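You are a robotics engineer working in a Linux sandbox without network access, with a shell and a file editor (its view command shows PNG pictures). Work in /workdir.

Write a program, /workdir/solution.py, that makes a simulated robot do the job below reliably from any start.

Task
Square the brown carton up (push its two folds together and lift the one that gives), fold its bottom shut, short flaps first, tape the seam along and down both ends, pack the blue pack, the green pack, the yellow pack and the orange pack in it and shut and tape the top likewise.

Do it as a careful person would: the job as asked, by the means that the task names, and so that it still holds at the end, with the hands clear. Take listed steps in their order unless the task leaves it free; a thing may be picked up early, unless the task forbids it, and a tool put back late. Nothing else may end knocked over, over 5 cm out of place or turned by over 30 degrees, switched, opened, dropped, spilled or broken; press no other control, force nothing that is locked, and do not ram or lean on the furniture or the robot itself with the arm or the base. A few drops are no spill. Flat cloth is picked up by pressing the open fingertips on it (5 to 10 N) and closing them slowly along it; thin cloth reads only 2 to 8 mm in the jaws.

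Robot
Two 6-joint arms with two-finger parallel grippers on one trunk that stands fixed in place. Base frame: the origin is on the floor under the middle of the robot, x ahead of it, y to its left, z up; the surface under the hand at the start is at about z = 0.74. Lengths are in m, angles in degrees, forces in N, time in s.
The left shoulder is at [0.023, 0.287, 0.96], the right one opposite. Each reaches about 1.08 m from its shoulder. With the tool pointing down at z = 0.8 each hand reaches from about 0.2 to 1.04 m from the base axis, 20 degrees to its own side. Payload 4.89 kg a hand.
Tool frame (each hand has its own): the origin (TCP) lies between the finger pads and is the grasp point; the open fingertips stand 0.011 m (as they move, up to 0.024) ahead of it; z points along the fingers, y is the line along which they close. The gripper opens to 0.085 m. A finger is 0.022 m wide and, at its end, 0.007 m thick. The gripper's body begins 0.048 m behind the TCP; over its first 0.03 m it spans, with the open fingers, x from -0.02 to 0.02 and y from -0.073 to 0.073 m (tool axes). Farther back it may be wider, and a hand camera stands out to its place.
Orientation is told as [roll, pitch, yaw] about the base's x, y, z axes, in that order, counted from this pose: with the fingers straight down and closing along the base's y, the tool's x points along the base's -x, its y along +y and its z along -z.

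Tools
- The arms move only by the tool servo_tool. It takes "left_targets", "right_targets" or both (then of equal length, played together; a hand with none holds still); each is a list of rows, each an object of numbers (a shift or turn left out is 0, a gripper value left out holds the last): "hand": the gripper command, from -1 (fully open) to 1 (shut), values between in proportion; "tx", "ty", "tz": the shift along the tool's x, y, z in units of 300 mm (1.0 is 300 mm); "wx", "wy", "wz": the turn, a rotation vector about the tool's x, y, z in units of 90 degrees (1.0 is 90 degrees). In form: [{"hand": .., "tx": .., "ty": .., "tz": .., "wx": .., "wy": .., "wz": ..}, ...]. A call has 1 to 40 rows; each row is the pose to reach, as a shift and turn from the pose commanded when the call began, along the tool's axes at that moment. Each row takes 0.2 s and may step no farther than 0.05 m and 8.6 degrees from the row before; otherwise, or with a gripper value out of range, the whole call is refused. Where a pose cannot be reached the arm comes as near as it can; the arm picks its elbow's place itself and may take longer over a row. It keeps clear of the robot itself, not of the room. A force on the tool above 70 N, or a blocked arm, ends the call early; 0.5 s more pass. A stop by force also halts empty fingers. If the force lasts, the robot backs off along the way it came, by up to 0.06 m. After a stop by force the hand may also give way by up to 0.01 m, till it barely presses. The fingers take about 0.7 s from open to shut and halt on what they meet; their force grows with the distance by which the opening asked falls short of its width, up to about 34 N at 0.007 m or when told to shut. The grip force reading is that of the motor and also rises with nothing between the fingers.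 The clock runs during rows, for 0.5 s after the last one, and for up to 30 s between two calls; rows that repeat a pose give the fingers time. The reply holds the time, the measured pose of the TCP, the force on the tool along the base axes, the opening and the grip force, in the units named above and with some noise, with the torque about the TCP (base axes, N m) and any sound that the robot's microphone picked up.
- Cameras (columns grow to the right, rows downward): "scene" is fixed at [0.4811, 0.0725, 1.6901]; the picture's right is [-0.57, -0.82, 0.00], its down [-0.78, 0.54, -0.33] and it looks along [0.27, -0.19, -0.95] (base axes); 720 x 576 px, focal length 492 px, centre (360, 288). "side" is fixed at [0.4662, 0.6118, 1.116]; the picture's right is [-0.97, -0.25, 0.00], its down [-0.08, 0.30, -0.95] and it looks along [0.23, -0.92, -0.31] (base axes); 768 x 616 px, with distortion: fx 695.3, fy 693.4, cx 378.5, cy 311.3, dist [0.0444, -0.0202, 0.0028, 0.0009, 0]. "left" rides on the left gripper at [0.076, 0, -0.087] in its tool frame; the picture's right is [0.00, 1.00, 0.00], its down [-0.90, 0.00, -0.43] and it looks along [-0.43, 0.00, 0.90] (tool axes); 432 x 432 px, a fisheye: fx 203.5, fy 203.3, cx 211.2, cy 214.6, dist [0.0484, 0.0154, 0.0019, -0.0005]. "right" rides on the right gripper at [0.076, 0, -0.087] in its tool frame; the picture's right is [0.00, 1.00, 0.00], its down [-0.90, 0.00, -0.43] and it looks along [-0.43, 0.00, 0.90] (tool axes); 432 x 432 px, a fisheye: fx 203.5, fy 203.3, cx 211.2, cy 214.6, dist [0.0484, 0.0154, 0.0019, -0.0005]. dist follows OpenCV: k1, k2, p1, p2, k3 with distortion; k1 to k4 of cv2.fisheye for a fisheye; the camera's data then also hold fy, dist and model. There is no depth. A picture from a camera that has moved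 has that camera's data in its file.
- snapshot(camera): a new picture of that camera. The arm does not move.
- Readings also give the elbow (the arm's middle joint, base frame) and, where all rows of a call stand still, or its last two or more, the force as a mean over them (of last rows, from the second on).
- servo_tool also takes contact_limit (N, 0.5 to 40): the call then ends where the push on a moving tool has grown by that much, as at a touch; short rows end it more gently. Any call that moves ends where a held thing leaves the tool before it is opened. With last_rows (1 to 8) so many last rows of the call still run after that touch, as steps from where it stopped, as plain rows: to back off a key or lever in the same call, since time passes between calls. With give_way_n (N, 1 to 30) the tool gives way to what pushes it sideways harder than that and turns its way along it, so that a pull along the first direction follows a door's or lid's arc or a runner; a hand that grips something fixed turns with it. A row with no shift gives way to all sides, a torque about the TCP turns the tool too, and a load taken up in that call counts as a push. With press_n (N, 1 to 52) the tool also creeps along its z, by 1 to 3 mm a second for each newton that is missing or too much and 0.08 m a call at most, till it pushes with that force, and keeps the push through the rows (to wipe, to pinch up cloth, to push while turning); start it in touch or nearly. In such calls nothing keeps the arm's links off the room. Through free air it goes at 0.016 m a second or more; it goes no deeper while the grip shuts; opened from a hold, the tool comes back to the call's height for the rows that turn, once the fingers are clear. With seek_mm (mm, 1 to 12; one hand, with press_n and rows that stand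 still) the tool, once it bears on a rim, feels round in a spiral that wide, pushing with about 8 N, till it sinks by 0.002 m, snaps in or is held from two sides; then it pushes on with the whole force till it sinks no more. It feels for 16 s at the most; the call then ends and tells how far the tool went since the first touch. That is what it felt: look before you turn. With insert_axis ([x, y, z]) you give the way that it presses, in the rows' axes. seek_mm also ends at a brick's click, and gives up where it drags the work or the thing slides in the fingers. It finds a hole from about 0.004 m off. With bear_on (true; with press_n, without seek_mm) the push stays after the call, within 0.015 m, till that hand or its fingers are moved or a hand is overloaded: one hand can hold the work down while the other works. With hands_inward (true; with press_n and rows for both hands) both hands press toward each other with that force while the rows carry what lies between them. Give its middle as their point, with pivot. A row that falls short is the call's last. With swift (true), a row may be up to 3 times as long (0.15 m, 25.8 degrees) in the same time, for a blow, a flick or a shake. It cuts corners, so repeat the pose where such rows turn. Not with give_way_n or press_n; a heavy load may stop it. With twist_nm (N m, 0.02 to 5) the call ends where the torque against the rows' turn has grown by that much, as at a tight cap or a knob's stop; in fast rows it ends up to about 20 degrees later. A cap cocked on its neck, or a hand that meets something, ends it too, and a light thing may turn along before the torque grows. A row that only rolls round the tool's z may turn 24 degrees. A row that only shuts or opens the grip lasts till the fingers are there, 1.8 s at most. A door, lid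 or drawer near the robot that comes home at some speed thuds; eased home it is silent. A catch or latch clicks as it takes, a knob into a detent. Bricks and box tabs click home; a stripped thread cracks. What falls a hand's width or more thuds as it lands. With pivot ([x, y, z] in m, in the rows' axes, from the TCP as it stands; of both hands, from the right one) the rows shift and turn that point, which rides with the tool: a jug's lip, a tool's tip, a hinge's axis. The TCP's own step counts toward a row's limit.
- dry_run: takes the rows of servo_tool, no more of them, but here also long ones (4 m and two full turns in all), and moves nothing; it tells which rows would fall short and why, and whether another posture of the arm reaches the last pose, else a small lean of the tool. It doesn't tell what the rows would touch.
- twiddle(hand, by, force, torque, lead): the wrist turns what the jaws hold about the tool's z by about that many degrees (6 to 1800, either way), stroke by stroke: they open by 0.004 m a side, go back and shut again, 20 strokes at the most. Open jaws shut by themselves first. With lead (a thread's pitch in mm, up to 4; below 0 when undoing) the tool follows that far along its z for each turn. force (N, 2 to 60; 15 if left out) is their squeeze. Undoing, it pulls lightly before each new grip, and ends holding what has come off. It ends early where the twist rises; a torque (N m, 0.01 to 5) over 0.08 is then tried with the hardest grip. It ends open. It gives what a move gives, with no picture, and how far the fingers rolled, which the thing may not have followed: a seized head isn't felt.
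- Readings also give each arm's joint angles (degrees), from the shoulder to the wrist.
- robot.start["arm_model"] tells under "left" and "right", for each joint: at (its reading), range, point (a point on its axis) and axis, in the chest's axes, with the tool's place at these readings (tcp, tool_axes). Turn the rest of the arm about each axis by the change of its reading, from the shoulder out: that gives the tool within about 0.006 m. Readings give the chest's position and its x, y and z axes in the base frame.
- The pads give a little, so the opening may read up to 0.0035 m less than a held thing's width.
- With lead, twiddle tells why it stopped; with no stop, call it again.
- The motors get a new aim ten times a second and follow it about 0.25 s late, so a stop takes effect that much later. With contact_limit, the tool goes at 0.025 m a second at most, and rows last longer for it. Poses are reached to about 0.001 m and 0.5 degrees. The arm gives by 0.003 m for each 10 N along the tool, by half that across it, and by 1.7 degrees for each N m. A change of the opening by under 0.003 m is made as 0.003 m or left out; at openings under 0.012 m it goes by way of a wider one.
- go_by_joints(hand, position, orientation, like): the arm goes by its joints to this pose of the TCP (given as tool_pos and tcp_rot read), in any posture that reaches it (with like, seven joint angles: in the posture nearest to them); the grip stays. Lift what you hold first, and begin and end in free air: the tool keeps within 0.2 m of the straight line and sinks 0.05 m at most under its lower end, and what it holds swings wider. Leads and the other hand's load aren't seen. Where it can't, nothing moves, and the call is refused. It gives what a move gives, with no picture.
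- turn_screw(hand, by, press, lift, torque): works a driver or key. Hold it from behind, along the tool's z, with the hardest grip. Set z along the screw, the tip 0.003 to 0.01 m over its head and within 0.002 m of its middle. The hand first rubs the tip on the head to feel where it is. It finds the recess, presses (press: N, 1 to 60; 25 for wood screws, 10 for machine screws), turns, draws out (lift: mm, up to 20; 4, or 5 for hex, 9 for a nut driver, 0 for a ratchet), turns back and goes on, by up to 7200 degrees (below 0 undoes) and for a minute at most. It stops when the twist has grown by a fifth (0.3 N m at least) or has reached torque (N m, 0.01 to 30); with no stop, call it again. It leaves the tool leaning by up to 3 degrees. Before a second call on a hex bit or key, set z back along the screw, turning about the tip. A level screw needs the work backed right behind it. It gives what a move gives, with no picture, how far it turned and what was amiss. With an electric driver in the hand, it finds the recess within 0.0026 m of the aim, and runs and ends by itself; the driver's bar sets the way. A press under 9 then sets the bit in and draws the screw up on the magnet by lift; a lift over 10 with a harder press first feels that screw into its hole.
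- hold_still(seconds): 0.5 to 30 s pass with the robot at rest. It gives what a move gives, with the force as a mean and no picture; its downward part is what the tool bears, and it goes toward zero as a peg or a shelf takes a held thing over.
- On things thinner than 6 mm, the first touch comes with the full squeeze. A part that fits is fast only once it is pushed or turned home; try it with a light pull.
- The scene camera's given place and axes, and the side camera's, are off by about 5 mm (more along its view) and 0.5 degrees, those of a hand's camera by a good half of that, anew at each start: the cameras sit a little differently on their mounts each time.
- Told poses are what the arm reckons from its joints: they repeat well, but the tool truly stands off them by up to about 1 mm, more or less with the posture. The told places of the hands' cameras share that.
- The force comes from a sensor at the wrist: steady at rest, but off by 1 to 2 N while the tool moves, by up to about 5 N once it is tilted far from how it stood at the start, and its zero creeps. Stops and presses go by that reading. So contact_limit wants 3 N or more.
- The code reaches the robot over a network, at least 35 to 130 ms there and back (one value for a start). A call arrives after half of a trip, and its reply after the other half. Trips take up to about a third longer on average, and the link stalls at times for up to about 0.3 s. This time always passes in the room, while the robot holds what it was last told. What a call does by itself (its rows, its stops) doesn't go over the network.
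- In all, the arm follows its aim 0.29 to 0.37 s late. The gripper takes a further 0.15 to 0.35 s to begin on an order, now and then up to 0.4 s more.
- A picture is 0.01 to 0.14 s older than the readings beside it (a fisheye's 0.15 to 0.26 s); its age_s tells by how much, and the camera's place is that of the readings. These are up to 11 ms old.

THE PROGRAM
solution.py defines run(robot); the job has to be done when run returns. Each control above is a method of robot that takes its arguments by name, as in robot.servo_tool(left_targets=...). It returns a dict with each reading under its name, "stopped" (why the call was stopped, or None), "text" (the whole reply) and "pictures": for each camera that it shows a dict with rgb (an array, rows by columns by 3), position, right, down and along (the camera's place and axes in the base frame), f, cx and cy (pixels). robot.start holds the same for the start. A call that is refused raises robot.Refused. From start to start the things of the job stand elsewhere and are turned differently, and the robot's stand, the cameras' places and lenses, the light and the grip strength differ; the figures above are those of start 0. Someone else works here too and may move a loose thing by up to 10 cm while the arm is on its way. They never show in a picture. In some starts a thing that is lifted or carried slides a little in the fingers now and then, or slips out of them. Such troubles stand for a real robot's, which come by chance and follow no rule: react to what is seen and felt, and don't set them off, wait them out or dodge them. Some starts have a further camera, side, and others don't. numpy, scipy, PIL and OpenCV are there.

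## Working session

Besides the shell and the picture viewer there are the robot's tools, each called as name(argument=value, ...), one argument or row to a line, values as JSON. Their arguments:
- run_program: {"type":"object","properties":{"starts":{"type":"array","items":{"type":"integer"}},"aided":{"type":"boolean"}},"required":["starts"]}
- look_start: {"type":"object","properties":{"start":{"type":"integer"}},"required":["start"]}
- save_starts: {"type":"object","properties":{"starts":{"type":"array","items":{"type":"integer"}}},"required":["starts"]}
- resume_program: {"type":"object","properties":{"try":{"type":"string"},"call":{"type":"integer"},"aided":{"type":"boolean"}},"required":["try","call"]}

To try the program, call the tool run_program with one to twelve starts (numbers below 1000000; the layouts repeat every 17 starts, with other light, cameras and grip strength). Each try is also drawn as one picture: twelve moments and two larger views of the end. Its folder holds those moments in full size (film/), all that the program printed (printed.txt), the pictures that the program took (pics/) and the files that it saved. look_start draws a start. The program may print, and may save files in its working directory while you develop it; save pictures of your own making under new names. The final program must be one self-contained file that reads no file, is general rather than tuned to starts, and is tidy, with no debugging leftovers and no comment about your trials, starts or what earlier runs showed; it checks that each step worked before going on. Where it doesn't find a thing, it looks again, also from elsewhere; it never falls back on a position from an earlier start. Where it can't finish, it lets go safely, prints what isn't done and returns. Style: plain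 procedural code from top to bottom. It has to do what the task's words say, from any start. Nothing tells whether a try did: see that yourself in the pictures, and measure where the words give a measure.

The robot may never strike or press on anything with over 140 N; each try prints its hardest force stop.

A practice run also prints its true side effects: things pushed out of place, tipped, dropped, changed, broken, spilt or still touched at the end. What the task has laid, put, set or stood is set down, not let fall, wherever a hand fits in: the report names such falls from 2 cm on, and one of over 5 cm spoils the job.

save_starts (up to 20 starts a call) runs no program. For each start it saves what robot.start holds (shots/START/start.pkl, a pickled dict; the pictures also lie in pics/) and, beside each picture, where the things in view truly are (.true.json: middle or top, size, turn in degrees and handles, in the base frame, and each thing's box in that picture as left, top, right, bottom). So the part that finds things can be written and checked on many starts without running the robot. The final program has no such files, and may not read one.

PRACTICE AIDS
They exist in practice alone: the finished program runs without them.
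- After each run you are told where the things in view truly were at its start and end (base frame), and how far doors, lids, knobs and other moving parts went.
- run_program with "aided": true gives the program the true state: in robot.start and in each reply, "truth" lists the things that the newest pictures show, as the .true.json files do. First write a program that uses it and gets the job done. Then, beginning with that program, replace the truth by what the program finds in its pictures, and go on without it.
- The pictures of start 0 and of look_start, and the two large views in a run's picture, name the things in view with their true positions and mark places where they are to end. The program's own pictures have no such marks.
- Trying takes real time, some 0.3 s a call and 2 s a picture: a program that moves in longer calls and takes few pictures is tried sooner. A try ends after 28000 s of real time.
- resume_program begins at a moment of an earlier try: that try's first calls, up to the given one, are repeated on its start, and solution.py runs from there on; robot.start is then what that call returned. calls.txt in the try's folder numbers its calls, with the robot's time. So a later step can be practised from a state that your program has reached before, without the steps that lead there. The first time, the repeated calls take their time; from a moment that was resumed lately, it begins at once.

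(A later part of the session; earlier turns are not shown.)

```bash
cd /workdir; sed -n '66,$p' src/1_base.py; cat src/4_carton.py
```

```text
world = {"edge": 0.0, "left": 0.0, "carton": None, "state": "flat", "folds lifted": False, "short flaps in": False,
         "gun": None, "gun home": None, "packs": {}, "packed": {}, "held": None}


class Trouble(Exception):
    """A step has not worked."""


class Slip(Trouble):
    """What a hand held is no longer in it."""


# ---------------------------------------------------------------- geometry

def unit(v):
    v = np.asarray(v, float)
    return v / np.linalg.norm(v)


def toward(heading):
    return np.array([np.cos(np.radians(heading)), np.sin(np.radians(heading)), 0.0])


def blend(first, second, angle):
    """The direction that leans from first toward second by the angle."""
    return first * np.cos(np.radians(angle)) + second * np.sin(np.radians(angle))


def turn(axis, angle):
    return Rotation.from_rotvec(unit(axis) * np.radians(angle)).as_matrix()


def pose(position, rotation):
    result = np.eye(4)
    result[:3, :3], result[:3, 3] = rotation, position
    return result


def level_pose(x, y, heading, height=0.0):
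    return pose([x, y, BENCH + height], turn(UP, heading))


def heading_of(frame):
    return np.degrees(np.arctan2(frame[1, 0], frame[0, 0]))


def place(frame, points):
    """Points of the frame, in the base frame."""
    return np.asarray(points, float) @ frame[:3, :3].T + frame[:3, 3]


def shifted(frame, by):
    return pose(frame[:3, 3] + by, frame[:3, :3])


def gap_between(first, second):
    """Distance and angle from one pose to another."""
    angle = Rotation.from_matrix(first[:3, :3].T @ second[:3, :3]).magnitude()
    return np.linalg.norm(first[:3, 3] - second[:3, 3]), np.degrees(angle)


def between(first, second, share):
    swing = Rotation.from_matrix(first[:3, :3].T @ second[:3, :3]).as_rotvec()
    return pose(first[:3, 3] * (1 - share) + second[:3, 3] * share,
                first[:3, :3] @ Rotation.from_rotvec(swing * share).as_matrix())


def clearance(block, half_sizes, balls):
    """The smallest gap between a block and some balls (x, y, z, radius)."""
    balls = np.reshape(balls, (-1, 4))
    beyond = abs(place(np.linalg.inv(block), balls[:, :3])) - half_sizes
    return (np.linalg.norm(np.maximum(beyond, 0), axis=1) - balls[:, 3]).min(initial=1.0)


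def tool_axes(fingers, camera_side):
    z = unit(fingers)
    x = unit(camera_side - z * np.dot(camera_side, z))
    return np.column_stack([x, np.cross(z, x), z])


def tool_with(tool_point, at, axes):
    """The tool pose with these axes that has one of its own points at a given place."""
    return pose(at - axes @ np.asarray(tool_point, float), axes)


def fingertips(opening):
    """How far the fingertips stand ahead of the TCP."""
    return np.sqrt(0.055 ** 2 - (opening / 2 - 0.007) ** 2) - 0.031


def touching(point, normal, axes, opening, finger=0):
    """The tool pose that has one fingertip (finger = +1 or -1 along y) or both (0) on a plane."""
    half = FINGER_THICKNESS / 2 if finger else opening / 2 + FINGER_THICKNESS
    clear = FINGER_WIDTH / 2 * abs(normal @ axes[:, 0]) + half * abs(normal @ axes[:, 1])
    tip = [0, finger * (opening + FINGER_THICKNESS) / 2, fingertips(opening)]
    return tool_with(tip, point + normal * clear, axes)


# ---------------------------------------------------------------- arms

def reading(hand, name):
    return np.asarray(link["reply"][f"{hand}_{name}"], float)


def tool_pose(hand):
    rotation = Rotation.from_euler("xyz", reading(hand, "tcp_rot"), degrees=True).as_matrix()
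    return pose(reading(hand, "tool_pos"), rotation @ np.diag([-1.0, 1.0, -1.0]))


def arm_chain(hand, angles):
    """The tool pose at these joint angles, with each joint's axis and a point on it."""
    start = link["robot"].start
    model = start["arm_model"][hand]
    frame = pose(start["chest position"], np.transpose(start["chest axes"]))
    axes, points = [], []
    for joint, angle in zip(JOINTS, angles):
        axis, point = unit(model["axis"][joint]), np.array(model["point"][joint])
        axes.append(frame[:3, :3] @ axis)
        points.append(place(frame, point))
        rotation = turn(axis, angle - model["at"][joint])
        frame = frame @ pose(point - rotation @ point, rotation)
    tool = pose(model["tcp"], tool_axes(model["tool_axes"][2], model["tool_axes"][0]))
    return frame @ tool, np.array(axes), np.array(points)


def shoulder(hand):
    start = link["robot"].start
    return np.add(start["chest position"], start["arm_model"][hand]["point"][0])


def arm_balls(hand, angles):
    """Balls that cover the lower half of the forearm and the wrist's first two joints."""
    _, _, elbow, first, second, _ = arm_chain(hand, angles)[2]
    return [[*point, 0.052] for point in (*np.linspace(elbow, first, 5)[2:], 1.4 * first - 0.4 * second, second)]


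def posture(hand, target):
    """Joint angles for a tool pose, elbow up, or None if the arm would be near a limit or the bench."""
    offset = target[:3, 3] - shoulder(hand)
    angles = np.array([-np.degrees(np.arctan2(offset[1], offset[0])), 25.0, 85.0, 110.0, 90.0, 0.0])
    for _ in range(40):
        tool, axes, points = arm_chain(hand, angles)
        z = tool[:3, 2]
        error = np.r_[target[:3, 3] - tool[:3, 3], 0.3 * np.cross(z, target[:3, 2])]
        if np.linalg.norm(error) < 3e-4:
            break
        slope = np.hstack([np.cross(axes, tool[:3, 3] - points), 0.3 * (axes - np.outer(axes @ z, z))])[:5]
        step = np.degrees(np.linalg.solve(slope @ slope.T + 1e-5 * np.eye(5), slope @ error))
        angles[:5] += step * min(1.0, 15 / abs(step).max())
        angles[2] = max(angles[2], 5.0)
    else:
        return None
    angles[5] = np.degrees(np.arctan2(np.cross(tool[:3, 0], target[:3, 0]) @ axes[5], tool[:3, 0] @ target[:3, 0]))
    if clearance(level_pose(world["edge"] + 1, 0, 0, -1), np.array([1, 9, 1]), arm_balls(hand, angles)) < 0:
        return None
    low, high = np.array(link["robot"].start["arm_model"][hand]["range"])[JOINTS].T
    return angles if np.all((angles > low + [4, 4, 14, 4, 4, 4]) & (angles < high - 4)) else None


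def reaches(hand, *targets):
    """Whether the arm can go through these poses, one after the other."""
    before = None
    for target in targets:
        angles = posture(hand, target)
        if angles is None or (before is not None and abs(angles - before).max() > 120):
            return False
        before = angles
    return True


def least_lean(hand, path_for, leans):
    """The first of the leans with which the arm reaches a whole path."""
    return next((lean for lean in leans if reaches(hand, *path_for(lean))), leans[-1])


def grips(hand, width):
    return abs(reading(hand, "finger_gap") - width) < 0.008


def servo(**arguments):
    try:
        link["reply"] = link["robot"].servo_tool(**arguments)
    except link["robot"].Refused as refusal:
        raise Trouble(f"a move was refused: {refusal}") from refusal
    link["heard"] += " ".join(line for line in link["reply"]["text"].splitlines() if line.startswith("heard"))
    held = world["held"]
    if held and reading(held["hand"], "finger_gap") < held["width"] - 0.008:
        world["held"] = None
        link["aim"].update({hand: tool_pose(hand) for hand in HANDS})
        raise Slip(f"the {held['name']} has slipped out of the fingers")
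    return link["reply"]


def servo_row(start, target):
    step = np.linalg.inv(start) @ target
    values = np.r_[step[:3, 3] / 0.3, Rotation.from_matrix(step[:3, :3]).as_rotvec() / (np.pi / 2)]
    return dict(zip(("tx", "ty", "tz", "wx", "wy", "wz"), values.tolist()))


def subdivide(paths, step, swing):
    """Splits the legs of the hands' paths into rows of at most this length and angle."""
    rows = {hand: [] for hand in paths}
    here = {hand: link["aim"][hand] for hand in paths}
    for leg in range(max(len(path) for path in paths.values())):
        there = {hand: path[min(leg, len(path) - 1)] for hand, path in paths.items()}
        longest = np.max([gap_between(here[hand], there[hand]) for hand in paths], axis=0)
        count = max(1, int(np.ceil(max(longest[0] / step, longest[1] / swing) - 1e-6)))
        for hand in paths:
            rows[hand] += [between(here[hand], there[hand], (k + 1) / count) for k in range(count)]
        here = there
    return rows


def move(step=0.04, swing=7.5, touch=None, **paths):
    """Moves each named hand through a pose or a list of poses. With touch (N), tells whether one ended the move."""
    paths = {hand: path if isinstance(path, list) else [path] for hand, path in paths.items()}
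    options = {"contact_limit": touch} if touch else {}
    for _ in range(12):
        rows = subdivide(paths, step, swing)
        sent = {hand: rows[hand][:MOST_ROWS] for hand in rows}
        reply = servo(**{f"{hand}_targets": [servo_row(link["aim"][hand], row) for row in sent[hand]] for hand in sent},
                      **options)
        why = reply["stopped"] or ("a pose is out of reach" if "out of reach" in reply["text"] else "")
        for hand in HANDS if why else sent:
            link["aim"][hand] = tool_pose(hand) if why else sent[hand][-1]
        done = MOST_ROWS
        if "as much as was asked" in why:
            return True
        if "left the tool" in why:  # open fingers have only come off the carton: go on from the nearest row
            misses = np.sum([[gap_between(row, link["aim"][hand]) @ np.array([1, 0.003]) for row in sent[hand]]
                             for hand in sent], axis=0)
            done = int(np.argmin(misses))
        elif why:
            raise Trouble(why)
        paths = {hand: rows[hand][done:] for hand in rows if rows[hand][done:]}
        if not paths:
            return False
    raise Trouble("a move is stopped again and again")


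def grip(**openings):
    servo(**{f"{hand}_targets": [{"hand": float(np.clip(1 - 2 * opening / OPEN, -1, 1))}] * 2
                          for hand, opening in openings.items()})


def raised(hand, target, height):
    """The pose lifted to this height, and drawn toward the shoulder as far as the arm needs."""
    target = shifted(target, UP * max(0.0, height - target[2, 3]))
    inward = unit((shoulder(hand) - target[:3, 3]) * [1, 1, 0])
    for distance in np.arange(0, 0.3, 0.015):
        if reaches(hand, shifted(target, inward * distance)):
            return shifted(target, inward * distance)
    return target


def travel(**targets):
    """Moves through free air by the joints, so that the wrist rolls the way round that its range allows."""
    starts, ends = {}, {}
    for hand, target in targets.items():
        link["aim"][hand] = tool_pose(hand)
        starts[hand], ends[hand] = reading(hand, "joint angles")[JOINTS], posture(hand, target)
        if ends[hand] is None:
            raise Trouble("a pose is out of reach")
    legs = 1 + int(max(abs(ends[hand] - starts[hand]).max() for hand in targets) / 7)
    move(step=0.048, swing=8.4, **{
        hand: [arm_chain(hand, starts[hand] + (ends[hand] - starts[hand]) * k / legs)[0] for k in range(1, legs)]
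        + [target] for hand, target in targets.items()})


def come_down(height, **targets):
    """Travels at this height to above the targets, and goes down to them."""
    travel(**{hand: raised(hand, target, height) for hand, target in targets.items()})
    move(step=0.03, **targets)


def rise(height, *hands):
    move(step=0.03, **{hand: [shifted(link["aim"][hand], UP * 0.01), raised(hand, link["aim"][hand], height)]
                       for hand in hands})


def park(*hands):
    targets = {hand: pose(PARKED[hand], tool_axes(-UP, toward(180))) for hand in hands}
    targets = {hand: target for hand, target in targets.items() if gap_between(tool_pose(hand), target)[0] > 0.01}
    if targets:
        travel(**targets)


def tare(*hands):
    for hand in hands:
        link["idle"][hand] = reading(hand, "wrist_force")


def push_on(hand, direction):
    """How hard the hand is pushed in this direction, since it was tared."""
    return (reading(hand, "wrist_force") - link["idle"][hand]) @ direction


def bear(hand, force, normal=UP, give=0.0004, deepest=0.016):
    """Steps against a surface until the hand presses on it with this force; returns how far it went."""
    depth = 0.0
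    for _ in range(10):
        missing = force - push_on(hand, normal)
        if abs(missing) < 0.12 * force or (missing > 0 and depth >= deepest):
            break
        step = np.clip(missing * give, -0.004, 0.004)
        depth += step
        move(**{hand: shifted(link["aim"][hand], -normal * step)})
    if push_on(hand, normal) < force / 2:
        raise Trouble(f"the {hand} hand finds nothing to press on")
    return depth


# ---------------------------------------------------------------- room on the bench

def pack_balls(but=None):
    return [[*frame[:3, 3], np.hypot(*size[:2]) / 2] for name, (frame, size) in world["packs"].items() if name != but]


def gun_balls():
    parts = [(HUB, ROLL_RADIUS), (ROLLER, 0.02), (HANDLE_END, 0.015), (GUN_GRIP + [-0.03, 0, 0], 0.02)]
    return [[*place(world["gun"], point), radius] for point, radius in parts]


def lying_depth():
    """The x of a lying carton: at the bench's front, so that wrists below the bench's top have room."""
    return max(world["edge"] + 0.065, 0.6)


def opening_place(flat):
    """Where to slide the flat carton to have room for a hand at each fold; None if it lies well enough."""
    balls = pack_balls() + gun_balls()
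    half = np.array([FLAT_LENGTH / 2, HALF_HEIGHT + FLAP, 0.1])
    x = lying_depth()

    def merit(goal):
        way = min(clearance(between(flat, goal, share), half, balls) for share in (0.2, 0.4, 0.6, 0.8, 1.0))
        folds = clearance(goal, np.array([FLAT_LENGTH / 2 + 0.035, 0.04, 0.1]), balls)
        return (min(way, 0.015) + min(folds, 0.03) - 0.4 * abs(goal[0, 3] - x) - 0.03 * abs(goal[1, 3] + 0.17)
                - 0.0004 * abs(heading_of(goal) + 90))

    best = max((level_pose(x, y, heading) for y in np.arange(-0.5, 0.0, 0.01) for heading in (-100, -90, -80)),
               key=merit)
    return None if merit(flat) > merit(best) - 0.009 else best


def standing_place(state, heading):
    """Where the carton is set down: as near the robot's middle as the packs leave room for it and the hands."""
    x = lying_depth() if state in ("tube", "on its side") else max(world["edge"] + 0.115, 0.71)
    half = np.array([0.175, 0.125, 0.2] if state == "on its side" else [0.115, 0.085, 0.2])
    room = 0.045 if state == "upright" else 0.015
    wanted = -0.1 if world["packs"] else world["carton"][1, 3]

    def merit(goal):
        return (min(clearance(goal, half, pack_balls()), room) + min(clearance(goal, half, gun_balls()), 0.05)
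                - 0.1 * abs(goal[1, 3] - wanted) - 2 * max(0, -0.31 - goal[1, 3]) * (state != "on its side"))

    return max((level_pose(x, y, heading, CENTRE_HEIGHT[state]) for y in np.arange(-0.45, 0.0, 0.005)), key=merit)


# ---------------------------------------------------------------- squaring the carton up

def slide_flat(flat, goal):
    """Slides and turns the flat carton on the bench, under a fingertip of each hand."""
    spots = {"left": [-0.13, -0.015, FLAT_THICKNESS], "right": [0.09, -0.015, FLAT_THICKNESS]}
    leans = {"left": toward(-35) * 0.7, "right": toward(10) * 0.4}

    def fingers_on(frame, above):
        return {hand: touching(place(frame, spots[hand]) + UP * above, UP,
                               tool_axes(leans[hand] - UP, -leans[hand]), SHUT) for hand in HANDS}

    grip(left=SHUT, right=SHUT)
    come_down(0.92, **fingers_on(flat, 0.012))
    tare(*HANDS)
    move(step=0.004, **fingers_on(flat, 0.0))
    depths = {hand: bear(hand, 8) for hand in HANDS}
    # The fingertips creep on the board, so they go a little farther than the carton has to.
    way = [fingers_on(between(flat, goal, share), 0.0) for share in np.linspace(0, 1.1, 9)[1:]]
    move(step=0.01, **{hand: [shifted(step[hand], -UP * depths[hand]) for step in way] for hand in HANDS})
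    rise(0.92, *HANDS)


def push_folds(flat):
    """Pushes the two folds together, lifts the right one, and bends it past square against its spring."""
    u, v = flat[:3, 0], flat[:3, 1]
    hinge, wall, opening = np.array([0.03, 0.003]), 0.149, 0.05

    def drift(angle):
        return u * 0.06 * np.clip((angle - 50) / 35, 0, 1)

    def left(beyond, angle=0.0, height=0.001):
        axes = tool_axes(blend(blend(-UP, v, 20), u, np.clip((angle - 50) * 0.6, 0, 20)), -u)
        height += FINGER_WIDTH / 2 * abs(axes[2, 0]) + FINGER_THICKNESS * abs(axes[2, 1])
        return touching(place(flat, [-FLAT_LENGTH / 2 - beyond, 0, height]) + drift(angle), -u, axes, SHUT)

    def right(along, height, angle=0.0):
        axes = tool_axes(blend(-UP, u, np.interp(angle, [10, 86, 90, 97, 120, 140], [0, 42, 42, 55, 55, 45])), u)
        pad = [-FINGER_WIDTH / 2, 0, fingertips(opening) - 0.008]
        return tool_with(pad, place(flat, [along, 0, height]) + drift(angle), axes)

    def on_arc(angle, press):
        fold = hinge + wall * toward(angle)[:2]
        share = np.clip((angle - 70) / 15, 0, 1)
        outward = unit(unit(fold + [FLAT_LENGTH / 2, -hinge[1]]) * (1 - share) + np.array([0.2, 1]) * share)
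        return right(*(fold - outward * press), angle)

    grip(left=SHUT, right=opening)
    come_down(0.92, left=left(0.012, height=0.03), right=right(FLAT_LENGTH / 2 + 0.012, 0.04))
    tare(*HANDS)
    move(step=0.008, left=left(0.012), right=right(FLAT_LENGTH / 2 + 0.012, 0.009))
    if max(push_on(hand, UP) for hand in HANDS) > 12:
        raise Trouble("a finger has come down on the carton")
    move(step=0.003, left=left(-0.005), right=right(FLAT_LENGTH / 2 - 0.014, 0.009))
    world["folds lifted"] = True
    arc = ((10, 0.011), (20, 0.011), (35, 0.004), (50, 0.004), (60, 0), (70, 0), (80, 0), (86, 0), (86, 0.005))
    move(step=0.01, left=[left(-0.003, angle) for angle, _ in arc], right=[on_arc(*point) for point in arc])
    # Bearing down on the fold keeps the carton from sliding, so the left hand can ease off and make room.
    move(step=0.002, left=left(0.006, 86), right=on_arc(87, 0.009))
    move(left=[shifted(link["aim"]["left"], UP * up - u * back) for up, back in ((0.05, 0.04), (0.22, 0.22))])
    arc = ((90, 0.012), (97, 0.011), (104, 0.009), (115, 0.008), (130, 0.005), (141, 0.003))
    move(step=0.008, right=[on_arc(*point) for point in arc])
    at_stop = push_on("right", UP)
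    move(step=0.01, right=[on_arc(angle, -0.003) for angle in (130, 115, 100, 90)])
    bent = at_stop - push_on("right", UP) > 5
    move(step=0.02, right=shifted(link["aim"]["right"], UP * 0.03))
    rise(1.02, "right")
    if not bent:
        raise Trouble("the carton has not bent past square")
    return shifted(flat, drift(90) - u * 0.07 + UP * CENTRE_HEIGHT["tube"])


def square_up():
    """Slides the flat carton to where the hands have room, and opens it into a tube."""
    states = ("half open", "flat", "tube") if world["folds lifted"] else ("flat",)
    flat = see_carton(*states, reach=0.18)
    if world["state"] == "tube":
        return
    for _ in range(3):
        goal = opening_place(flat)
        if goal is None:
            break
        slide_flat(flat, goal)
        world["carton"] = goal
        flat = see_carton(*states[:2])
    world.update(carton=push_folds(flat), state="tube")


# ---------------------------------------------------------------- turning the carton over

def squeezing(box, pitch, beyond):
    """Both hands at the carton's end walls, pitched about the seam; at pitch 0 they point down."""
    poses = {}
    for hand, side in zip(HANDS, (-1, 1)):
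        outward = side * box[:3, 0]
        axes = tool_axes(blend(blend(-UP, -box[:3, 1], pitch), -outward, 30), outward)
        wall = box[:3, 3] + outward * (HALF_LENGTH + BOARD / 2 + beyond)
        poses[hand] = tool_with([-FINGER_WIDTH / 2, 0, fingertips(0.06)], wall, axes)
    return poses


def over_ends(box, pitch):
    """Both hands in free air, on their way to or from the carton's end walls."""
    return {hand: raised(hand, target, box[2, 3] + 0.19) for hand, target in squeezing(box, pitch, 0.045).items()}


def carrying(box, goal, pitch, roll):
    """The paths of the two hands that carry the squeezed carton to the goal, rolling it away from the robot."""
    start = squeezing(box, pitch, -0.004)
    low, high = box[2, 3] - BENCH, goal[2, 3] - BENCH
    paths = {hand: [] for hand in HANDS}
    for share in np.linspace(0, 1, 13):
        frame = between(box, goal, share)
        frame[2, 3] = BENCH + 0.012 + blend(low, high, roll * share)
        motion = frame @ pose([0, 0, 0], turn([1, 0, 0], -roll * share)) @ np.linalg.inv(box)
        for hand in HANDS:
            paths[hand].append(motion @ start[hand])
    return paths


def pitch_for(box, goal, roll):
    """A pitch of the hands with which both arms can carry the carton to the goal, or None."""
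    for pitch in (-70, -62, -78, -85) if roll else (-35, -25, -45, -15, -55):
        first, last = squeezing(box, pitch, 0.025), squeezing(goal, pitch + roll, 0.025)
        paths = carrying(box, goal, pitch, roll)
        if (all(reaches(hand, first[hand], *paths[hand][::3], last[hand]) for hand in HANDS)
                and all(reaches(hand, over_ends(box, pitch)[hand], first[hand]) for hand in HANDS)
                and all(reaches(hand, last[hand], over_ends(goal, pitch + roll)[hand]) for hand in HANDS)):
            return pitch
    return None


def carry(box, goal, roll):
    """Squeezes the end walls, which also squares the carton, and moves it to the goal."""
    pitch = pitch_for(box, goal, roll)
    if pitch is None:
        raise Trouble("the carton is out of reach")
    grip(left=0.06, right=0.06)
    travel(**over_ends(box, pitch))
    if move(step=0.005, touch=12, **squeezing(box, pitch, 0.022)):
        raise Trouble("a hand has come down on the carton")
    tare(*HANDS)
    move(step=0.005, **squeezing(box, pitch, -0.004))
    if push_on("right", box[:3, 0]) - push_on("left", box[:3, 0]) < 8:
        raise Trouble("the carton is not between the hands")
    move(step=0.02, **carrying(box, goal, pitch, roll))
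    move(step=0.005, **{hand: [squeezing(goal, pitch + roll, beyond)[hand] for beyond in (-0.004, 0.022)]
                        for hand in HANDS})
    move(**over_ends(goal, pitch + roll))
    world["carton"] = goal


def roll_over(before, after):
    """Rolls the carton a quarter turn about its seam."""
    box = see_carton(before, after)
    headings = (-90, -80, -70) if after == "on its side" else (WORK_HEADING, -60, -75, -90)
    for _ in range(3):
        if world["state"] == after:
            return
        goals = [standing_place(after, heading) for heading in headings if abs(heading_of(box) + 90) < 18]
        goal = next((goal for goal in goals if pitch_for(box, goal, 90) is not None), None)
        if goal is None:
            carry(box, standing_place(before, -85), 0)
            box = see_carton(before)
        else:
            carry(box, goal, 90)
            box = see_carton(after, before)
    if world["state"] != after:
        raise Trouble("the carton has not rolled over")


def set_for_work(state):
    """Brings the carton to the place and heading at which it is folded and taped."""
    for _ in range(3):
        box, goal = see_carton(state), standing_place(state, WORK_HEADING)
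        distance, angle = gap_between(box, goal)
        if distance < 0.025 and angle < 7:
            return box
        carry(box, goal, 0)
    raise Trouble("the carton does not stay in its place")


# ---------------------------------------------------------------- folding

def on_flap(hinge, inward, angle, out, axes, opening, finger=0):
    """The tool pose that has a fingertip on the outer face of a flap, this far out from its hinge."""
    normal = blend(-inward, UP, angle)
    return touching(hinge + out * blend(UP, inward, angle) + normal * BOARD / 2, normal, axes, opening, finger)


def fold_short_flaps(box):
    """Folds both short flaps at once; the open right hand is left holding the two down."""
    along, across = box[:3, 0], box[:3, 1]
    upright = tool_axes(-UP, -across)

    def far(angle):
        hinge = place(box, [HALF_LENGTH, -0.03, SHORT_HINGE])
        return on_flap(hinge, -along, angle, 0.06, upright, OPEN, np.sign(upright[:, 1] @ along))

    def near(angle):
        hinge, out = place(box, [-HALF_LENGTH, -0.03, SHORT_HINGE]), np.interp(angle, [10, 80], [0.058, 0.028])
        return on_flap(hinge, along, angle, out, tool_axes(along * 0.8 - UP, -along), SHUT)

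    grip(left=SHUT, right=OPEN)
    come_down(box[2, 3] + 0.19, left=near(-20), right=far(-20))
    tare(*HANDS)
    move(step=0.008, left=[near(angle) for angle in (0, 15, 30, 50, 70, 90, 97)],
         right=[far(angle) for angle in (0, 15, 30, 42, 52, 62, 75, 85, 96)])
    if not 1.5 < push_on("right", UP) < 30:
        raise Trouble("the short flaps are not down")
    move(left=[shifted(near(97), UP * up - along * back) for up, back in ((0.03, 0.03), (0.12, 0.05))])


def fold_long_flap(hand, box, side, leans):
    """Folds one long flap with the shut fingers, pushing through the carton's middle, and bears on it."""
    along, inward = box[:3, 0], -side * box[:3, 1]
    hinge = place(box, [0, side * HALF_WIDTH, HALF_HEIGHT])

    def sweep(lean):
        axes = tool_axes(along * lean + inward * 0.42 - UP, -along if hand == "left" else -inward)
        path = [on_flap(hinge, inward, angle, np.interp(angle, [0, 90], [0.064, 0.053]), axes, SHUT)
                for angle in (-20, 0, 15, 30, 45, 60, 75, 90)]
        return [shifted(path[0], UP * 0.035)] + path

    path = sweep(least_lean(hand, sweep, leans))
    grip(**{hand: SHUT})
    if gap_between(link["aim"][hand], path[0])[0] > 0.3:
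        travel(**{hand: raised(hand, path[0], box[2, 3] + 0.19)})
    move(**{hand: path[:2]})
    tare(hand)
    if move(step=0.008, touch=25, **{hand: path[2:]}):
        raise Trouble("a long flap jams")
    bear(hand, 13)


def fold_flaps(box):
    """Folds the short flaps, then the long ones; the left hand is left holding both long ones down."""
    along, across = box[:3, 0], box[:3, 1]
    holding = not world["short flaps in"]
    if holding:
        fold_short_flaps(box)
    fold_long_flap("left", box, 1, (0.6, 0.8, 1.0, 1.2, 1.4))
    world["short flaps in"] = True
    if holding:
        box = shifted(box, -across * 0.006)
        move(step=0.02, right=[shifted(link["aim"]["right"], by) for by in (UP * 0.02, UP * 0.1 - across * 0.02)])
    fold_long_flap("right", box, -1, (-0.15,))

    opening, axes = 0.05, tool_axes(along * 0.7 - UP, -along)

    def astride(angle):
        out = np.interp(angle, [30, 90], [0.06, HALF_WIDTH - (opening + FINGER_THICKNESS) / 2])
        hinge = place(box, [-0.085, HALF_WIDTH, HALF_HEIGHT])
        return on_flap(hinge, -across, angle, out, axes, opening, np.sign(axes[:, 1] @ across))

    move(step=0.015, left=[shifted(link["aim"]["left"], UP * up + across * out)
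                           for up, out in ((0.02, 0.005), (0.045, 0.03))])
    grip(left=opening)
    move(left=astride(20))
    tare("left")
    move(step=0.008, left=[astride(angle) for angle in (45, 60, 75, 90)])
    bear("left", 10)
    rise(box[2, 3] + 0.19, "right")
    bear("left", 18)
    tips = place(tool_pose("left"), [0, 0, fingertips(opening)])
    if abs(tips[2] - box[2, 3] - HALF_HEIGHT - 0.008) > 0.012:
        raise Trouble("the long flaps are not flat")
    world["carton"] = box
```

```bash
cd /workdir && sed -n '1,221p' src/3_see.py; cat src/5_tape.py; cat dev/bf.sh
```

```text
# ---------------------------------------------------------------- finding the carton

def find_edge(picture):
    """The x of the bench's front edge, where the wood begins; or None."""
    xs = np.arange(0.35, 0.85, 0.002)
    warmth = sample(picture, picture["warmth"], grid(xs, np.arange(-0.8, 0.1, 0.01), [BENCH]))
    rises = ((warmth[6:] > -0.28) & (warmth[:-6] <= -0.28)).mean(axis=(1, 2))
    return xs[3:-3][rises > 0.8 * rises.max()].max() - 0.004 if rises.max() > 0.2 else None


def carton_block(state):
    """The block that the carton fills in this state; of an open carton, only the rim."""
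    length, width, tall = HALF_LENGTH, HALF_WIDTH + BOARD / 2, HALF_HEIGHT + FLAP
    if state in ("standing", "upright"):
        return np.diag([length - 0.001, width, 0.0001]), CENTRE_HEIGHT[state] + tall
    half = {"flat": (FLAT_LENGTH / 2 - 0.001, tall, FLAT_THICKNESS / 2), "half open": (length, tall, 0.042),
            "tube": (length, tall, width), "bottom up": (length, width, tall - FLAP / 2),
            "on its side": (length, tall - FLAP / 2, width), "closed": (length, width, HALF_HEIGHT + BOARD)}[state]
    spans = np.diag(half)
    spans[0, 2] = SLANT.get(state, 0.0)
    return spans, half[2]


def find_carton(picture, state, guess, reach, swing):
    """The score and the frame of the carton: its board is a little warmer than the wood, and its inside is dark."""
    block = carton_block(state)
    middle = pose([-0.009 * (state == "half open"), -FLAP / 2 * (state == "on its side"), 0], np.eye(3))
    if state in ("standing", "upright"):
        layer = -picture["light"] / 0.4
    else:
        layer = np.clip((picture["warmth"] + 0.09) / 0.07, 0, 1)
    score, rough = fit_block(picture, [layer], block, guess @ middle, reach, swing, [0.014, 0.012, 0.012, 0.012])
    frame = fit_block(picture, [3 * picture["warmth"], picture["light"]], block, rough, 0.006, 1.5,
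                      [0.003] * 3, sharpness)[1]
    frame[2, 3] = BENCH + CENTRE_HEIGHT[state]
    return score, frame @ np.linalg.inv(middle)


def slots_shown(picture, flat):
    """How much shows of the two dark slots between the flat carton's upper flaps."""
    vs = np.linspace(HALF_HEIGHT + 0.01, HALF_HEIGHT + FLAP - 0.01, 10)
    points = grid(SLOT + np.linspace(-0.016, 0.016, 33), np.r_[-vs, vs], [FLAT_THICKNESS])
    light = sample(picture, picture["light"], place(flat, points))
    return np.mean(np.median(light, axis=0) - light[6:-6].min(axis=0) > 0.2)


def tape_shown(picture, box, start, end):
    """How much of the line between two points of the carton is taped."""
    points = np.linspace(start, end, 20)[:, None] + np.outer([-0.05, 0.05, -0.01, 0.01], [0, 1, 0])
    warmth = sample(picture, picture["warmth"], place(box, points))
    return np.mean(warmth[:, 2:].min(axis=1) - warmth[:, :2].max(axis=1) > 0.2)


def see_carton(*states, reach=0.11, swing=30):
    """The carton's frame. Notes in which of the states it is; the first is the one expected."""
    def find(picture):
        fits = []
        for state in states:
            score, frame = find_carton(picture, state, world["carton"], reach, swing)
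            if score < 0.35 or (state == "flat" and not world["folds lifted"] and slots_shown(picture, frame) < 0.6):
                continue
            if state == "bottom up":
                score += 0.5 * tape_shown(picture, frame, *SEAM) - 0.25
            fits.append((score + 0.05 * (state == states[0]), state, frame))
        if not fits:
            return None
        _, world["state"], world["carton"] = max(fits, key=lambda fit: fit[0])
        return world["carton"]

    middle = np.array([*world["carton"][:2, 3], BENCH + max(CENTRE_HEIGHT[state] for state in states)])
    return search("carton", "right", middle, 0.38, find)


def check_tape(box):
    """Looks from each end for the tape down that end and along the seam."""
    for hand, end in (("right", SEAM[1]), ("left", SEAM[0])):
        picture = look_at(hand, place(box, [2.4 * end[0], 0, 0]), 0.3, aside=50)
        corner = np.array([np.sign(end[0]) * (HALF_LENGTH + BOARD / 2), 0, HALF_HEIGHT])
        lines = (end * [0, 0, 1], end), (corner - UP * 0.008, corner - UP * 0.03)
        park(hand)
        if min(tape_shown(picture, box, *line) for line in lines) < 0.7:
            raise Trouble("the tape is not along the seam and down both ends")


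# ---------------------------------------------------------------- finding the tape gun

def find_gun(picture):
    """The gun's frame from its red hub, ringed by tape, and its red handle; or None."""
    hulls = patches(coloured(picture, "red"), 60)
    arm = HANDLE_END + [HANDLE_SIZE[0] / 2, 0, 0] - HUB
    for hull in hulls:
        hub, area = centre_and_area(picture, hull, 2 * GUN_HEIGHT)
        ring = hub + np.array([toward(angle) for angle in range(0, 360, 10)]) * (HUB_RADIUS + ROLL_RADIUS) / 2
        taped = np.mean(sample(picture, coloured(picture, "tape", "orange"), ring) > 0.5)
        if not 0.7 < area / (np.pi * HUB_RADIUS ** 2) < 1.25 or taped < 0.6:
            continue
        for other in hulls:
            handle, area = centre_and_area(picture, other, GUN_HEIGHT + 0.005)
            offset = (handle - hub)[:2]
            if abs(np.linalg.norm(offset) - np.linalg.norm(arm)) < 0.015 and 0.8 < area / HANDLE_SIZE[:2].prod() < 2.2:
                heading = np.degrees(np.arctan2(offset[1], offset[0]) - np.arctan2(arm[1], arm[0]))
                return level_pose(*hub[:2], heading, GUN_HEIGHT) @ pose(-HUB, np.eye(3))
    return None


def find_tipped_gun(picture):
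    """A frame at the hub of a gun that stands on its edge, from its handle and the tape in line with that; or None."""
    for hull in patches(coloured(picture, "red"), 60):
        outline = at_height(picture, hull, GUN_HEIGHT)[:, :2].astype(np.float32)
        middle, sides, angle = cv2.minAreaRect(outline)
        if not (0.1 < max(sides) < 0.17 and 0.02 < min(sides) < 0.06):
            continue
        for heading in angle + 90 * (sides[1] > sides[0]) + np.array([0, 180]):
            hub = level_pose(*middle, heading, ROLL_RADIUS) @ pose([0.12, 0, 0], turn([1, 0, 0], 90))
            top = place(hub, grid(np.linspace(-0.02, 0.02, 5), [0.04], np.linspace(-0.015, 0.015, 5)))
            if np.mean(sample(picture, coloured(picture, "tape", "orange"), top) > 0.5) > 0.5:
                return hub
    return None


def see_gun():
    def find(picture):
        frame = find_gun(picture)
        return find_tipped_gun(picture) if frame is None and world["gun home"] is not None else frame

    world["gun"] = search("tape gun", "right", world["gun"][:3, 3], 0.3, find)
    return world["gun"]


def roll_shown(tipped, side):
    """How much of the roll and the hub of a gun on its edge shows from one side; the side plate hides them."""
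    picture = look_at("right", place(tipped, [-0.15, 0, side * 0.18]), 0.3)
    face = place(tipped, grid(np.linspace(-0.03, 0.03, 13), np.linspace(-0.035, 0.02, 12), [side * GUN_HEIGHT]))
    return np.mean(sample(picture, picture["warmth"], face) > 0.2)


def handle_sights(picture):
    """The directions in which the free end of the gun's handle and its root, next to the roll, are seen; or None."""
    def lead(middle, axes, width, *tints):
        beyond = grid(np.linspace(1.4, 4.5, 20), np.linspace(-width, width, 30)) @ axes
        ahead, behind = (picture["position"] + rays(picture, middle + way * beyond) for way in (1, -1))
        shares = [np.mean(sample(picture, coloured(picture, *tints), points) > 0.5) for points in (ahead, behind)]
        return np.sign(shares[0] - shares[1]) * (max(shares) > 0.01)

    boxes = [cv2.minAreaRect(hull) for hull in patches(coloured(picture, "red"), 150)]
    for middle, sides, angle in sorted(boxes, key=lambda box: min(box[1]) - max(box[1])):
        axes = turn(UP, angle + 90 * (sides[1] > sides[0]))[:2, :2].T * (max(sides) - min(sides) / 2) / 2
        way = lead(middle, axes, 3, "red") or lead(middle, axes, 0.1, "tape", "orange")
        if max(sides) > 1.6 * min(sides) and way:
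            return rays(picture, middle + np.outer([-way, way], axes[0]))
    return None


def plate_shown(picture, root, along):
    """How much of the gun beyond the root of its handle is covered by the grey side plate."""
    frame = pose([*root[:2], BENCH + 2 * GUN_HEIGHT], tool_axes(UP, along))
    points = place(frame, grid(np.linspace(0.02, 0.08, 10), np.linspace(-0.03, 0.03, 10), [0]))
    return np.mean(sample(picture, coloured(picture, "grey"), points) > 0.5)


def see_fallen_handle():
    """The middle of the gun's handle, the direction from there to the roll, and whether it is upside down; or None."""
    views = []
    for back, aside in ((0.35, 0.11), (0.35, -0.09), (0.12, -0.05), (0.12, 0.13), (0.35, 0.25), (0.3, 0.01)):
        picture = look_at("right", np.array([world["edge"] + back, world["gun home"][1, 3] + aside, BENCH]), 0.35)
        eye, sights = np.asarray(picture["position"]), handle_sights(picture)
        if sights is None:
            continue
        for other, other_sights in views:
            fits = [np.linalg.lstsq(np.column_stack([first, -second]), other["position"] - eye, rcond=None)
                    for first, second in zip(sights, other_sights)]
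            end, root = (eye + sight * fit[0][0] for sight, fit in zip(sights, fits))
            meet = max(fit[1].sum() for fit in fits) < 0.015 ** 2 and -0.015 < root[2] - BENCH < 0.13
            if meet and 0.06 < np.linalg.norm(root - end) < 0.14:
                # The fingers are as grey as the plate, so one view of it is not enough.
                covered = all(plate_shown(view, root, root - end) > 0.4 for view in (picture, other))
                return (end + root) / 2, unit(root - end), covered
        views.append((picture, sights))
    return None


def gun_hold():
    """The pose of the tool in the gun's frame, as the handle is taken."""
    return tool_with([0, 0, 0.004], GUN_GRIP, tool_axes(blend(-UP, toward(0), GUN_LEAN), toward(180)))


def see_handle():
    """How the end of the held handle, close before the camera, is off its place: x, y, z (mm) and tilt."""
    picture, mount = snapshot("right"), gun_hold()[:3, :3]
    along = blend(mount[:, 2], -mount[:, 0], CAMERA_TILT)
    picture.update(right=mount[:, 1], down=np.cross(along, mount[:, 1]), along=along)
    hulls = patches(coloured(picture, "red"), 3000)
    if not hulls:
        raise Trouble("the tape gun's handle is not in the hand")
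    outline = cv2.polylines(np.zeros(picture["light"].shape, np.uint8), [max(hulls, key=cv2.contourArea)], True, 1)
    pixels = np.argwhere(outline[2:-2, 2:-2])[::5, ::-1] + 2
    eye = place(gun_hold(), HAND_CAMERA + mount_offset("right"))
    sights = eye + rays(picture, pixels)[:, None] * np.arange(0.01, 0.09, 0.0005)[:, None]

    def misses(off):
        handle = pose(HANDLE_END + off[:3] / 1000, turn([0, 1, 0], off[3]))
        from_middle = place(np.linalg.inv(handle), sights) - HANDLE_SIZE * [0.5, 0, 0]
        beyond = abs(from_middle) - HANDLE_SIZE / 2 + HANDLE_ROUNDING
        gaps = np.linalg.norm(np.maximum(beyond, 0), axis=2) + np.minimum(beyond.max(axis=2), 0) - HANDLE_ROUNDING
        return gaps.min(axis=1) * 1000

    return optimize.least_squares(misses, np.zeros(4), loss="soft_l1", f_scale=0.2).x


def see_gun_hold():
    """The pose of the tool in the held gun's frame, and whether the gun has only swung between the pads."""
    # At the grasp, the bench and the pads leave the handle free only along its length.
    along, _, across, tilt = see_handle() - world["held"]["handle"] * [0, 1, 1, 1]
    swing = np.degrees(np.arctan2(across, 1000 * (GUN_GRIP[0] - HANDLE_END[0]) - along))
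    firm = -4 < swing < 5.5 and abs(tilt - swing) < 7
    end, axes = HANDLE_END + np.array([along, 0, across]) / 1000, turn([0, 1, 0], swing if firm else tilt)
    return np.linalg.inv(tool_with(HANDLE_END, end, axes)) @ gun_hold(), firm


# ---------------------------------------------------------------- finding the packs

# ---------------------------------------------------------------- taping

def close_on_handle(grasp, width):
    """Brings the fingers to the gun's handle and shuts them; opens them again if it is not between them."""
    grip(right=0.065)
    come_down(1.0, right=shifted(grasp, UP * 0.06))
    if move(step=0.005, touch=8, right=grasp):
        return False
    grip(right=SHUT)
    if grips("right", width):
        return True
    grip(right=0.065)
    return False


def lay_gun_flat(tipped):
    """Takes a gun that stands on its edge by the handle, and tilts it till it settles on its side plate."""
    side = max((1, -1), key=lambda side: roll_shown(tipped, side))
    along, handle = tipped[:3, 0], place(tipped, [-0.12, 0.031 - ROLL_RADIUS, 0])
    grasp = pose(handle, tool_axes(blend(-UP, along, 15), -along))

    def path(swing):
        tilted = pose(handle + UP * 0.012, turn(UP, swing) @ turn(along, -45 * side) @ grasp[:3, :3])
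        return [shifted(grasp, UP * 0.012), tilted, shifted(tilted, -tilted[:3, 2] * 0.08)]

    # As it settles, the gun swings the way it falls; so it is first turned that far past its proper heading.
    swing = heading_of(turn(UP, -heading_of(tipped)) @ world["gun home"][:3, :3]) - 20 * side
    *way, away = path(least_lean("right", path, np.linspace(swing, 0, 6)))
    if close_on_handle(grasp, HANDLE_SIZE[2]):
        move(step=0.004, swing=3, right=way)
        grip(right=0.06)
        move(step=0.008, right=away)


def roll_onto_edge(upright):
    """Rolls an upside-down gun, which the hand holds from above, onto the edge of its roll."""
    def path(swing):
        first = pose(upright[:3, 3] + UP * 0.02, turn(UP, swing) @ upright[:3, :3])
        last = pose(first[:3, 3] + UP * 0.025, turn(first[:3, 0], -75) @ first[:3, :3])
        return [first, last, shifted(last, -last[:3, 2] * 0.08)]

    move(step=0.005, swing=4, right=path(least_lean("right", path, range(0, -70, -10)))[:2])


def fetch_gun():
    """Drags a fallen gun back by its handle if it lies far from its place, and onto its edge if it is upside down."""
    goal = world["gun home"] @ pose(HANDLE_END + [0.055, 0, 0.003], tool_axes(-UP, toward(180)))
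    middle, along, upside_down = see_fallen_handle() or (goal[:3, 3], None, False)
    if np.linalg.norm(middle - goal[:3, 3]) < 0.12 and not upside_down:
        return
    outward = unit((middle - shoulder("right")) * [1, 1, 0])

    def path(slant):
        grasp = pose(middle, tool_axes(blend(-UP, outward, slant[0]), turn(UP, slant[1]) @ -along))
        drawn, over = shifted(grasp, UP * 0.02 - outward * 0.1), shifted(goal, UP * 0.05)
        return [shifted(grasp, -grasp[:3, 2] * 0.1), grasp, drawn, between(drawn, over, 0.5), over]

    slants = [(lean, twist) for twist in (0, 12, -12, 24, -24) for lean in range(5, 55, 10)]
    hover, grasp, *way = path(least_lean("right", path, slants))
    grip(right=0.06)
    come_down(1.0, right=hover)
    move(step=0.005, touch=5, right=grasp)
    grip(right=SHUT)
    if reading("right", "finger_gap") > 0.012:
        move(step=0.01, swing=3, right=way)
        if upside_down:
            roll_onto_edge(goal)
        else:
            move(step=0.004, touch=10, right=goal)
        world["gun"] = world["gun home"]
    grip(right=0.055)
    move(step=0.01, right=shifted(link["aim"]["right"], -link["aim"]["right"][:3, 2] * 0.08))
    rise(1.0, "right")


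def lift_gun(grasp):
    """Lifts the gun and tells whether it sits well in the fingers. Notes where it belongs."""
    if not close_on_handle(grasp, HANDLE_SIZE[1]):
        return False
    handle = see_handle()
    if np.any(abs(handle[:3]) > [16, 10, 10]):
        grip(right=0.065)
        return False
    if world["gun home"] is None:
        world["gun home"] = world["gun"]
    world["held"] = {"name": "tape gun", "hand": "right", "width": HANDLE_SIZE[1], "handle": handle}
    move(step=0.01, right=shifted(grasp, UP * 0.03))
    rise(0.97, "right")
    return see_gun_hold()[1]


def put_gun_back():
    """Lowers the held gun onto the place that it was taken from."""
    home = world["gun"] = world["gun home"]
    travel(right=raised("right", home @ gun_hold(), 1.0))
    rest = home @ see_gun_hold()[0]
    move(step=0.025, right=shifted(rest, UP * 0.025))
    move(step=0.004, touch=3, right=shifted(rest, -UP * 0.008))
    world["held"] = None
    grip(right=0.06)
    rise(1.0, "right")


def take_gun():
    """Picks the gun up, again and again till it sits well in the fingers."""
    for _ in range(6):
        if world["gun home"] is not None:
            fetch_gun()
        gun = see_gun()
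        try:
            if gun[2, 2] < 0.5:
                lay_gun_flat(gun)
            elif lift_gun(gun @ gun_hold()):
                return
            elif world["held"]:
                put_gun_back()
        except Slip as slip:
            print(f"Picking the tape gun up: {slip}.")
        rise(1.0, "right")
    raise Trouble("the tape gun cannot be picked up")


def return_gun():
    """Sees to it that the gun lies where it was taken from."""
    if world["gun home"] is None:
        return
    for _ in range(3):
        if world["held"]:
            put_gun_back()
        else:
            fetch_gun()
        distance, angle = gap_between(see_gun(), world["gun home"])
        if distance < 0.02 and angle < 10:
            world["gun home"] = None
            return
        take_gun()
    raise Trouble("the tape gun does not stay in its place")


def gun_at(box, along, height, lean):
    """The gun with its roller at this place over the seam, its handle leaning the way it travels."""
    x, z = blend(-UP, box[:3, 0], lean), -box[:3, 1]
    return tool_with(ROLLER, place(box, [along, 0, height]), np.column_stack([x, np.cross(z, x), z]))


def roll(box, *stations, step=0.005):
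    """Moves the roller through stations (along, height, lean), allowing for how the gun now sits in the fingers."""
    hold, _ = see_gun_hold()
    link["heard"] = ""
    move(step=step, swing=3, right=[gun_at(box, *station) @ hold for station in stations])


def stroke(box, *stations):
    """Rolls on, and listens that tape comes off the roll in one piece."""
    roll(box, *stations)
    if "rip" not in link["heard"] or "snap" in link["heard"]:
        raise Trouble("the tape does not follow the roller")


def hold_beside(box):
    """Takes the left hand off the seam, to hold the carton down beside it."""
    along, across = box[:3, 0], box[:3, 1]

    def beside(lean):
        axes = tool_axes(along * lean - across * 0.6 - UP, -along)
        return [touching(place(box, [-0.05, 0.058, HALF_HEIGHT + above]), UP, axes, SHUT)
                for above in (0.04, 0.014, 0.002)]

    path = beside(least_lean("left", beside, (0.5, 0.7, 0.9, 1.1)))
    move(step=0.008, left=shifted(link["aim"]["left"], UP * 0.04 - along * 0.02))
    grip(left=SHUT)
    move(left=path[:2])
    tare("left")
    move(step=0.004, left=path[2])
    bear("left", 22)


def lay_strip(box):
    """Rolls the tape up the far end wall, along the seam and down the near end wall, and cuts it."""
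    along = box[:3, 0]
    bear("left", 18)  # any stop of the right hand has eased the left one's hold too
    travel(right=gun_at(box, 0.16, 0.1, 0) @ gun_hold())
    roll(box, (0.14, 0.006, 0), step=0.02)
    roll(box, (0.135, 0.006, 0))
    tare("right")
    roll(box, (0.114, 0.006, 0))
    box = shifted(box, -along * (bear("right", 6.5, along, give=0.0015) - 0.0065))
    roll(box, (0.1075, 0.014, 0))

    height = 0.059
    stroke(box, (0.1075, 0.024, 0), (0.110, 0.04, 10), (0.112, 0.052, 20), (0.112, 0.058, 20), (0.108, 0.0605, 20),
           (0.099, height, 20))
    for station, lean in zip(np.linspace(0.0695, -0.108, 7), (20, 22, 26, 31, 37, 44, 50)):
        if -0.03 < station < 0:
            hold_beside(box)
        height -= bear("right", 7.5, give=0.0007, deepest=0.007)
        stroke(box, (station, height, lean))

    # Pressed onto the edge, the leaning gun would jam; so it goes round the edge clear of it.
    roll(box, (-0.116, 0.063, 55), (-0.128, 0.06, 58), (-0.129, 0.045, 58))
    tare("right")
    roll(box, (-0.121, 0.044, 58))
    wall = -0.121 + bear("right", 7.5, -along, give=0.0007)
    stroke(box, (wall, 0.012, 58))
    for lean in (50, 45, 41, 37, 33):
        roll(box, (wall, 0.012, lean))
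        if "snap" in link["heard"]:
            break
    roll(box, (-0.13, 0.014, lean), (-0.15, 0.016, lean))
    move(step=0.02, right=shifted(link["aim"]["right"], UP * 0.1))


#!/bin/bash
# final build
cd /workdir; cat src/[1-7]_*.py > solution.py; python3 -m py_compile solution.py
```

```bash
cd /workdir && bash dev/bf.sh && cp solution.py dev/final_107.py && cp -r src dev/src_107 && diff dev/final_105.py solution.py; awk 'length>120' solution.py | wc -l
```

```text
808c808,811
<     """The outlines of the white patches that have more of this pack's colour round them than of any other's."""
---
>     """The outlines of the white patches that have more of this pack's colour round them than of any other's.
> 
>     Each patch is outlined twice: without and with the parts of it that lie in shade.
>     """
812c815,816
<     for part in [part for part in range(1, count) if stats[part, cv2.CC_STAT_AREA] > 60]:
---
>     large = [part for part in range(1, count) if stats[part, cv2.CC_STAT_AREA] > 60]
>     for part, shade in [(part, shade) for part in large for shade in (0.25, 0.55)]:
814c818
<         hull = cv2.convexHull(np.argwhere(white > white.max() - 0.25)[:, ::-1])
---
>         hull = cv2.convexHull(np.argwhere(white > white.max() - shade)[:, ::-1])
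0
```

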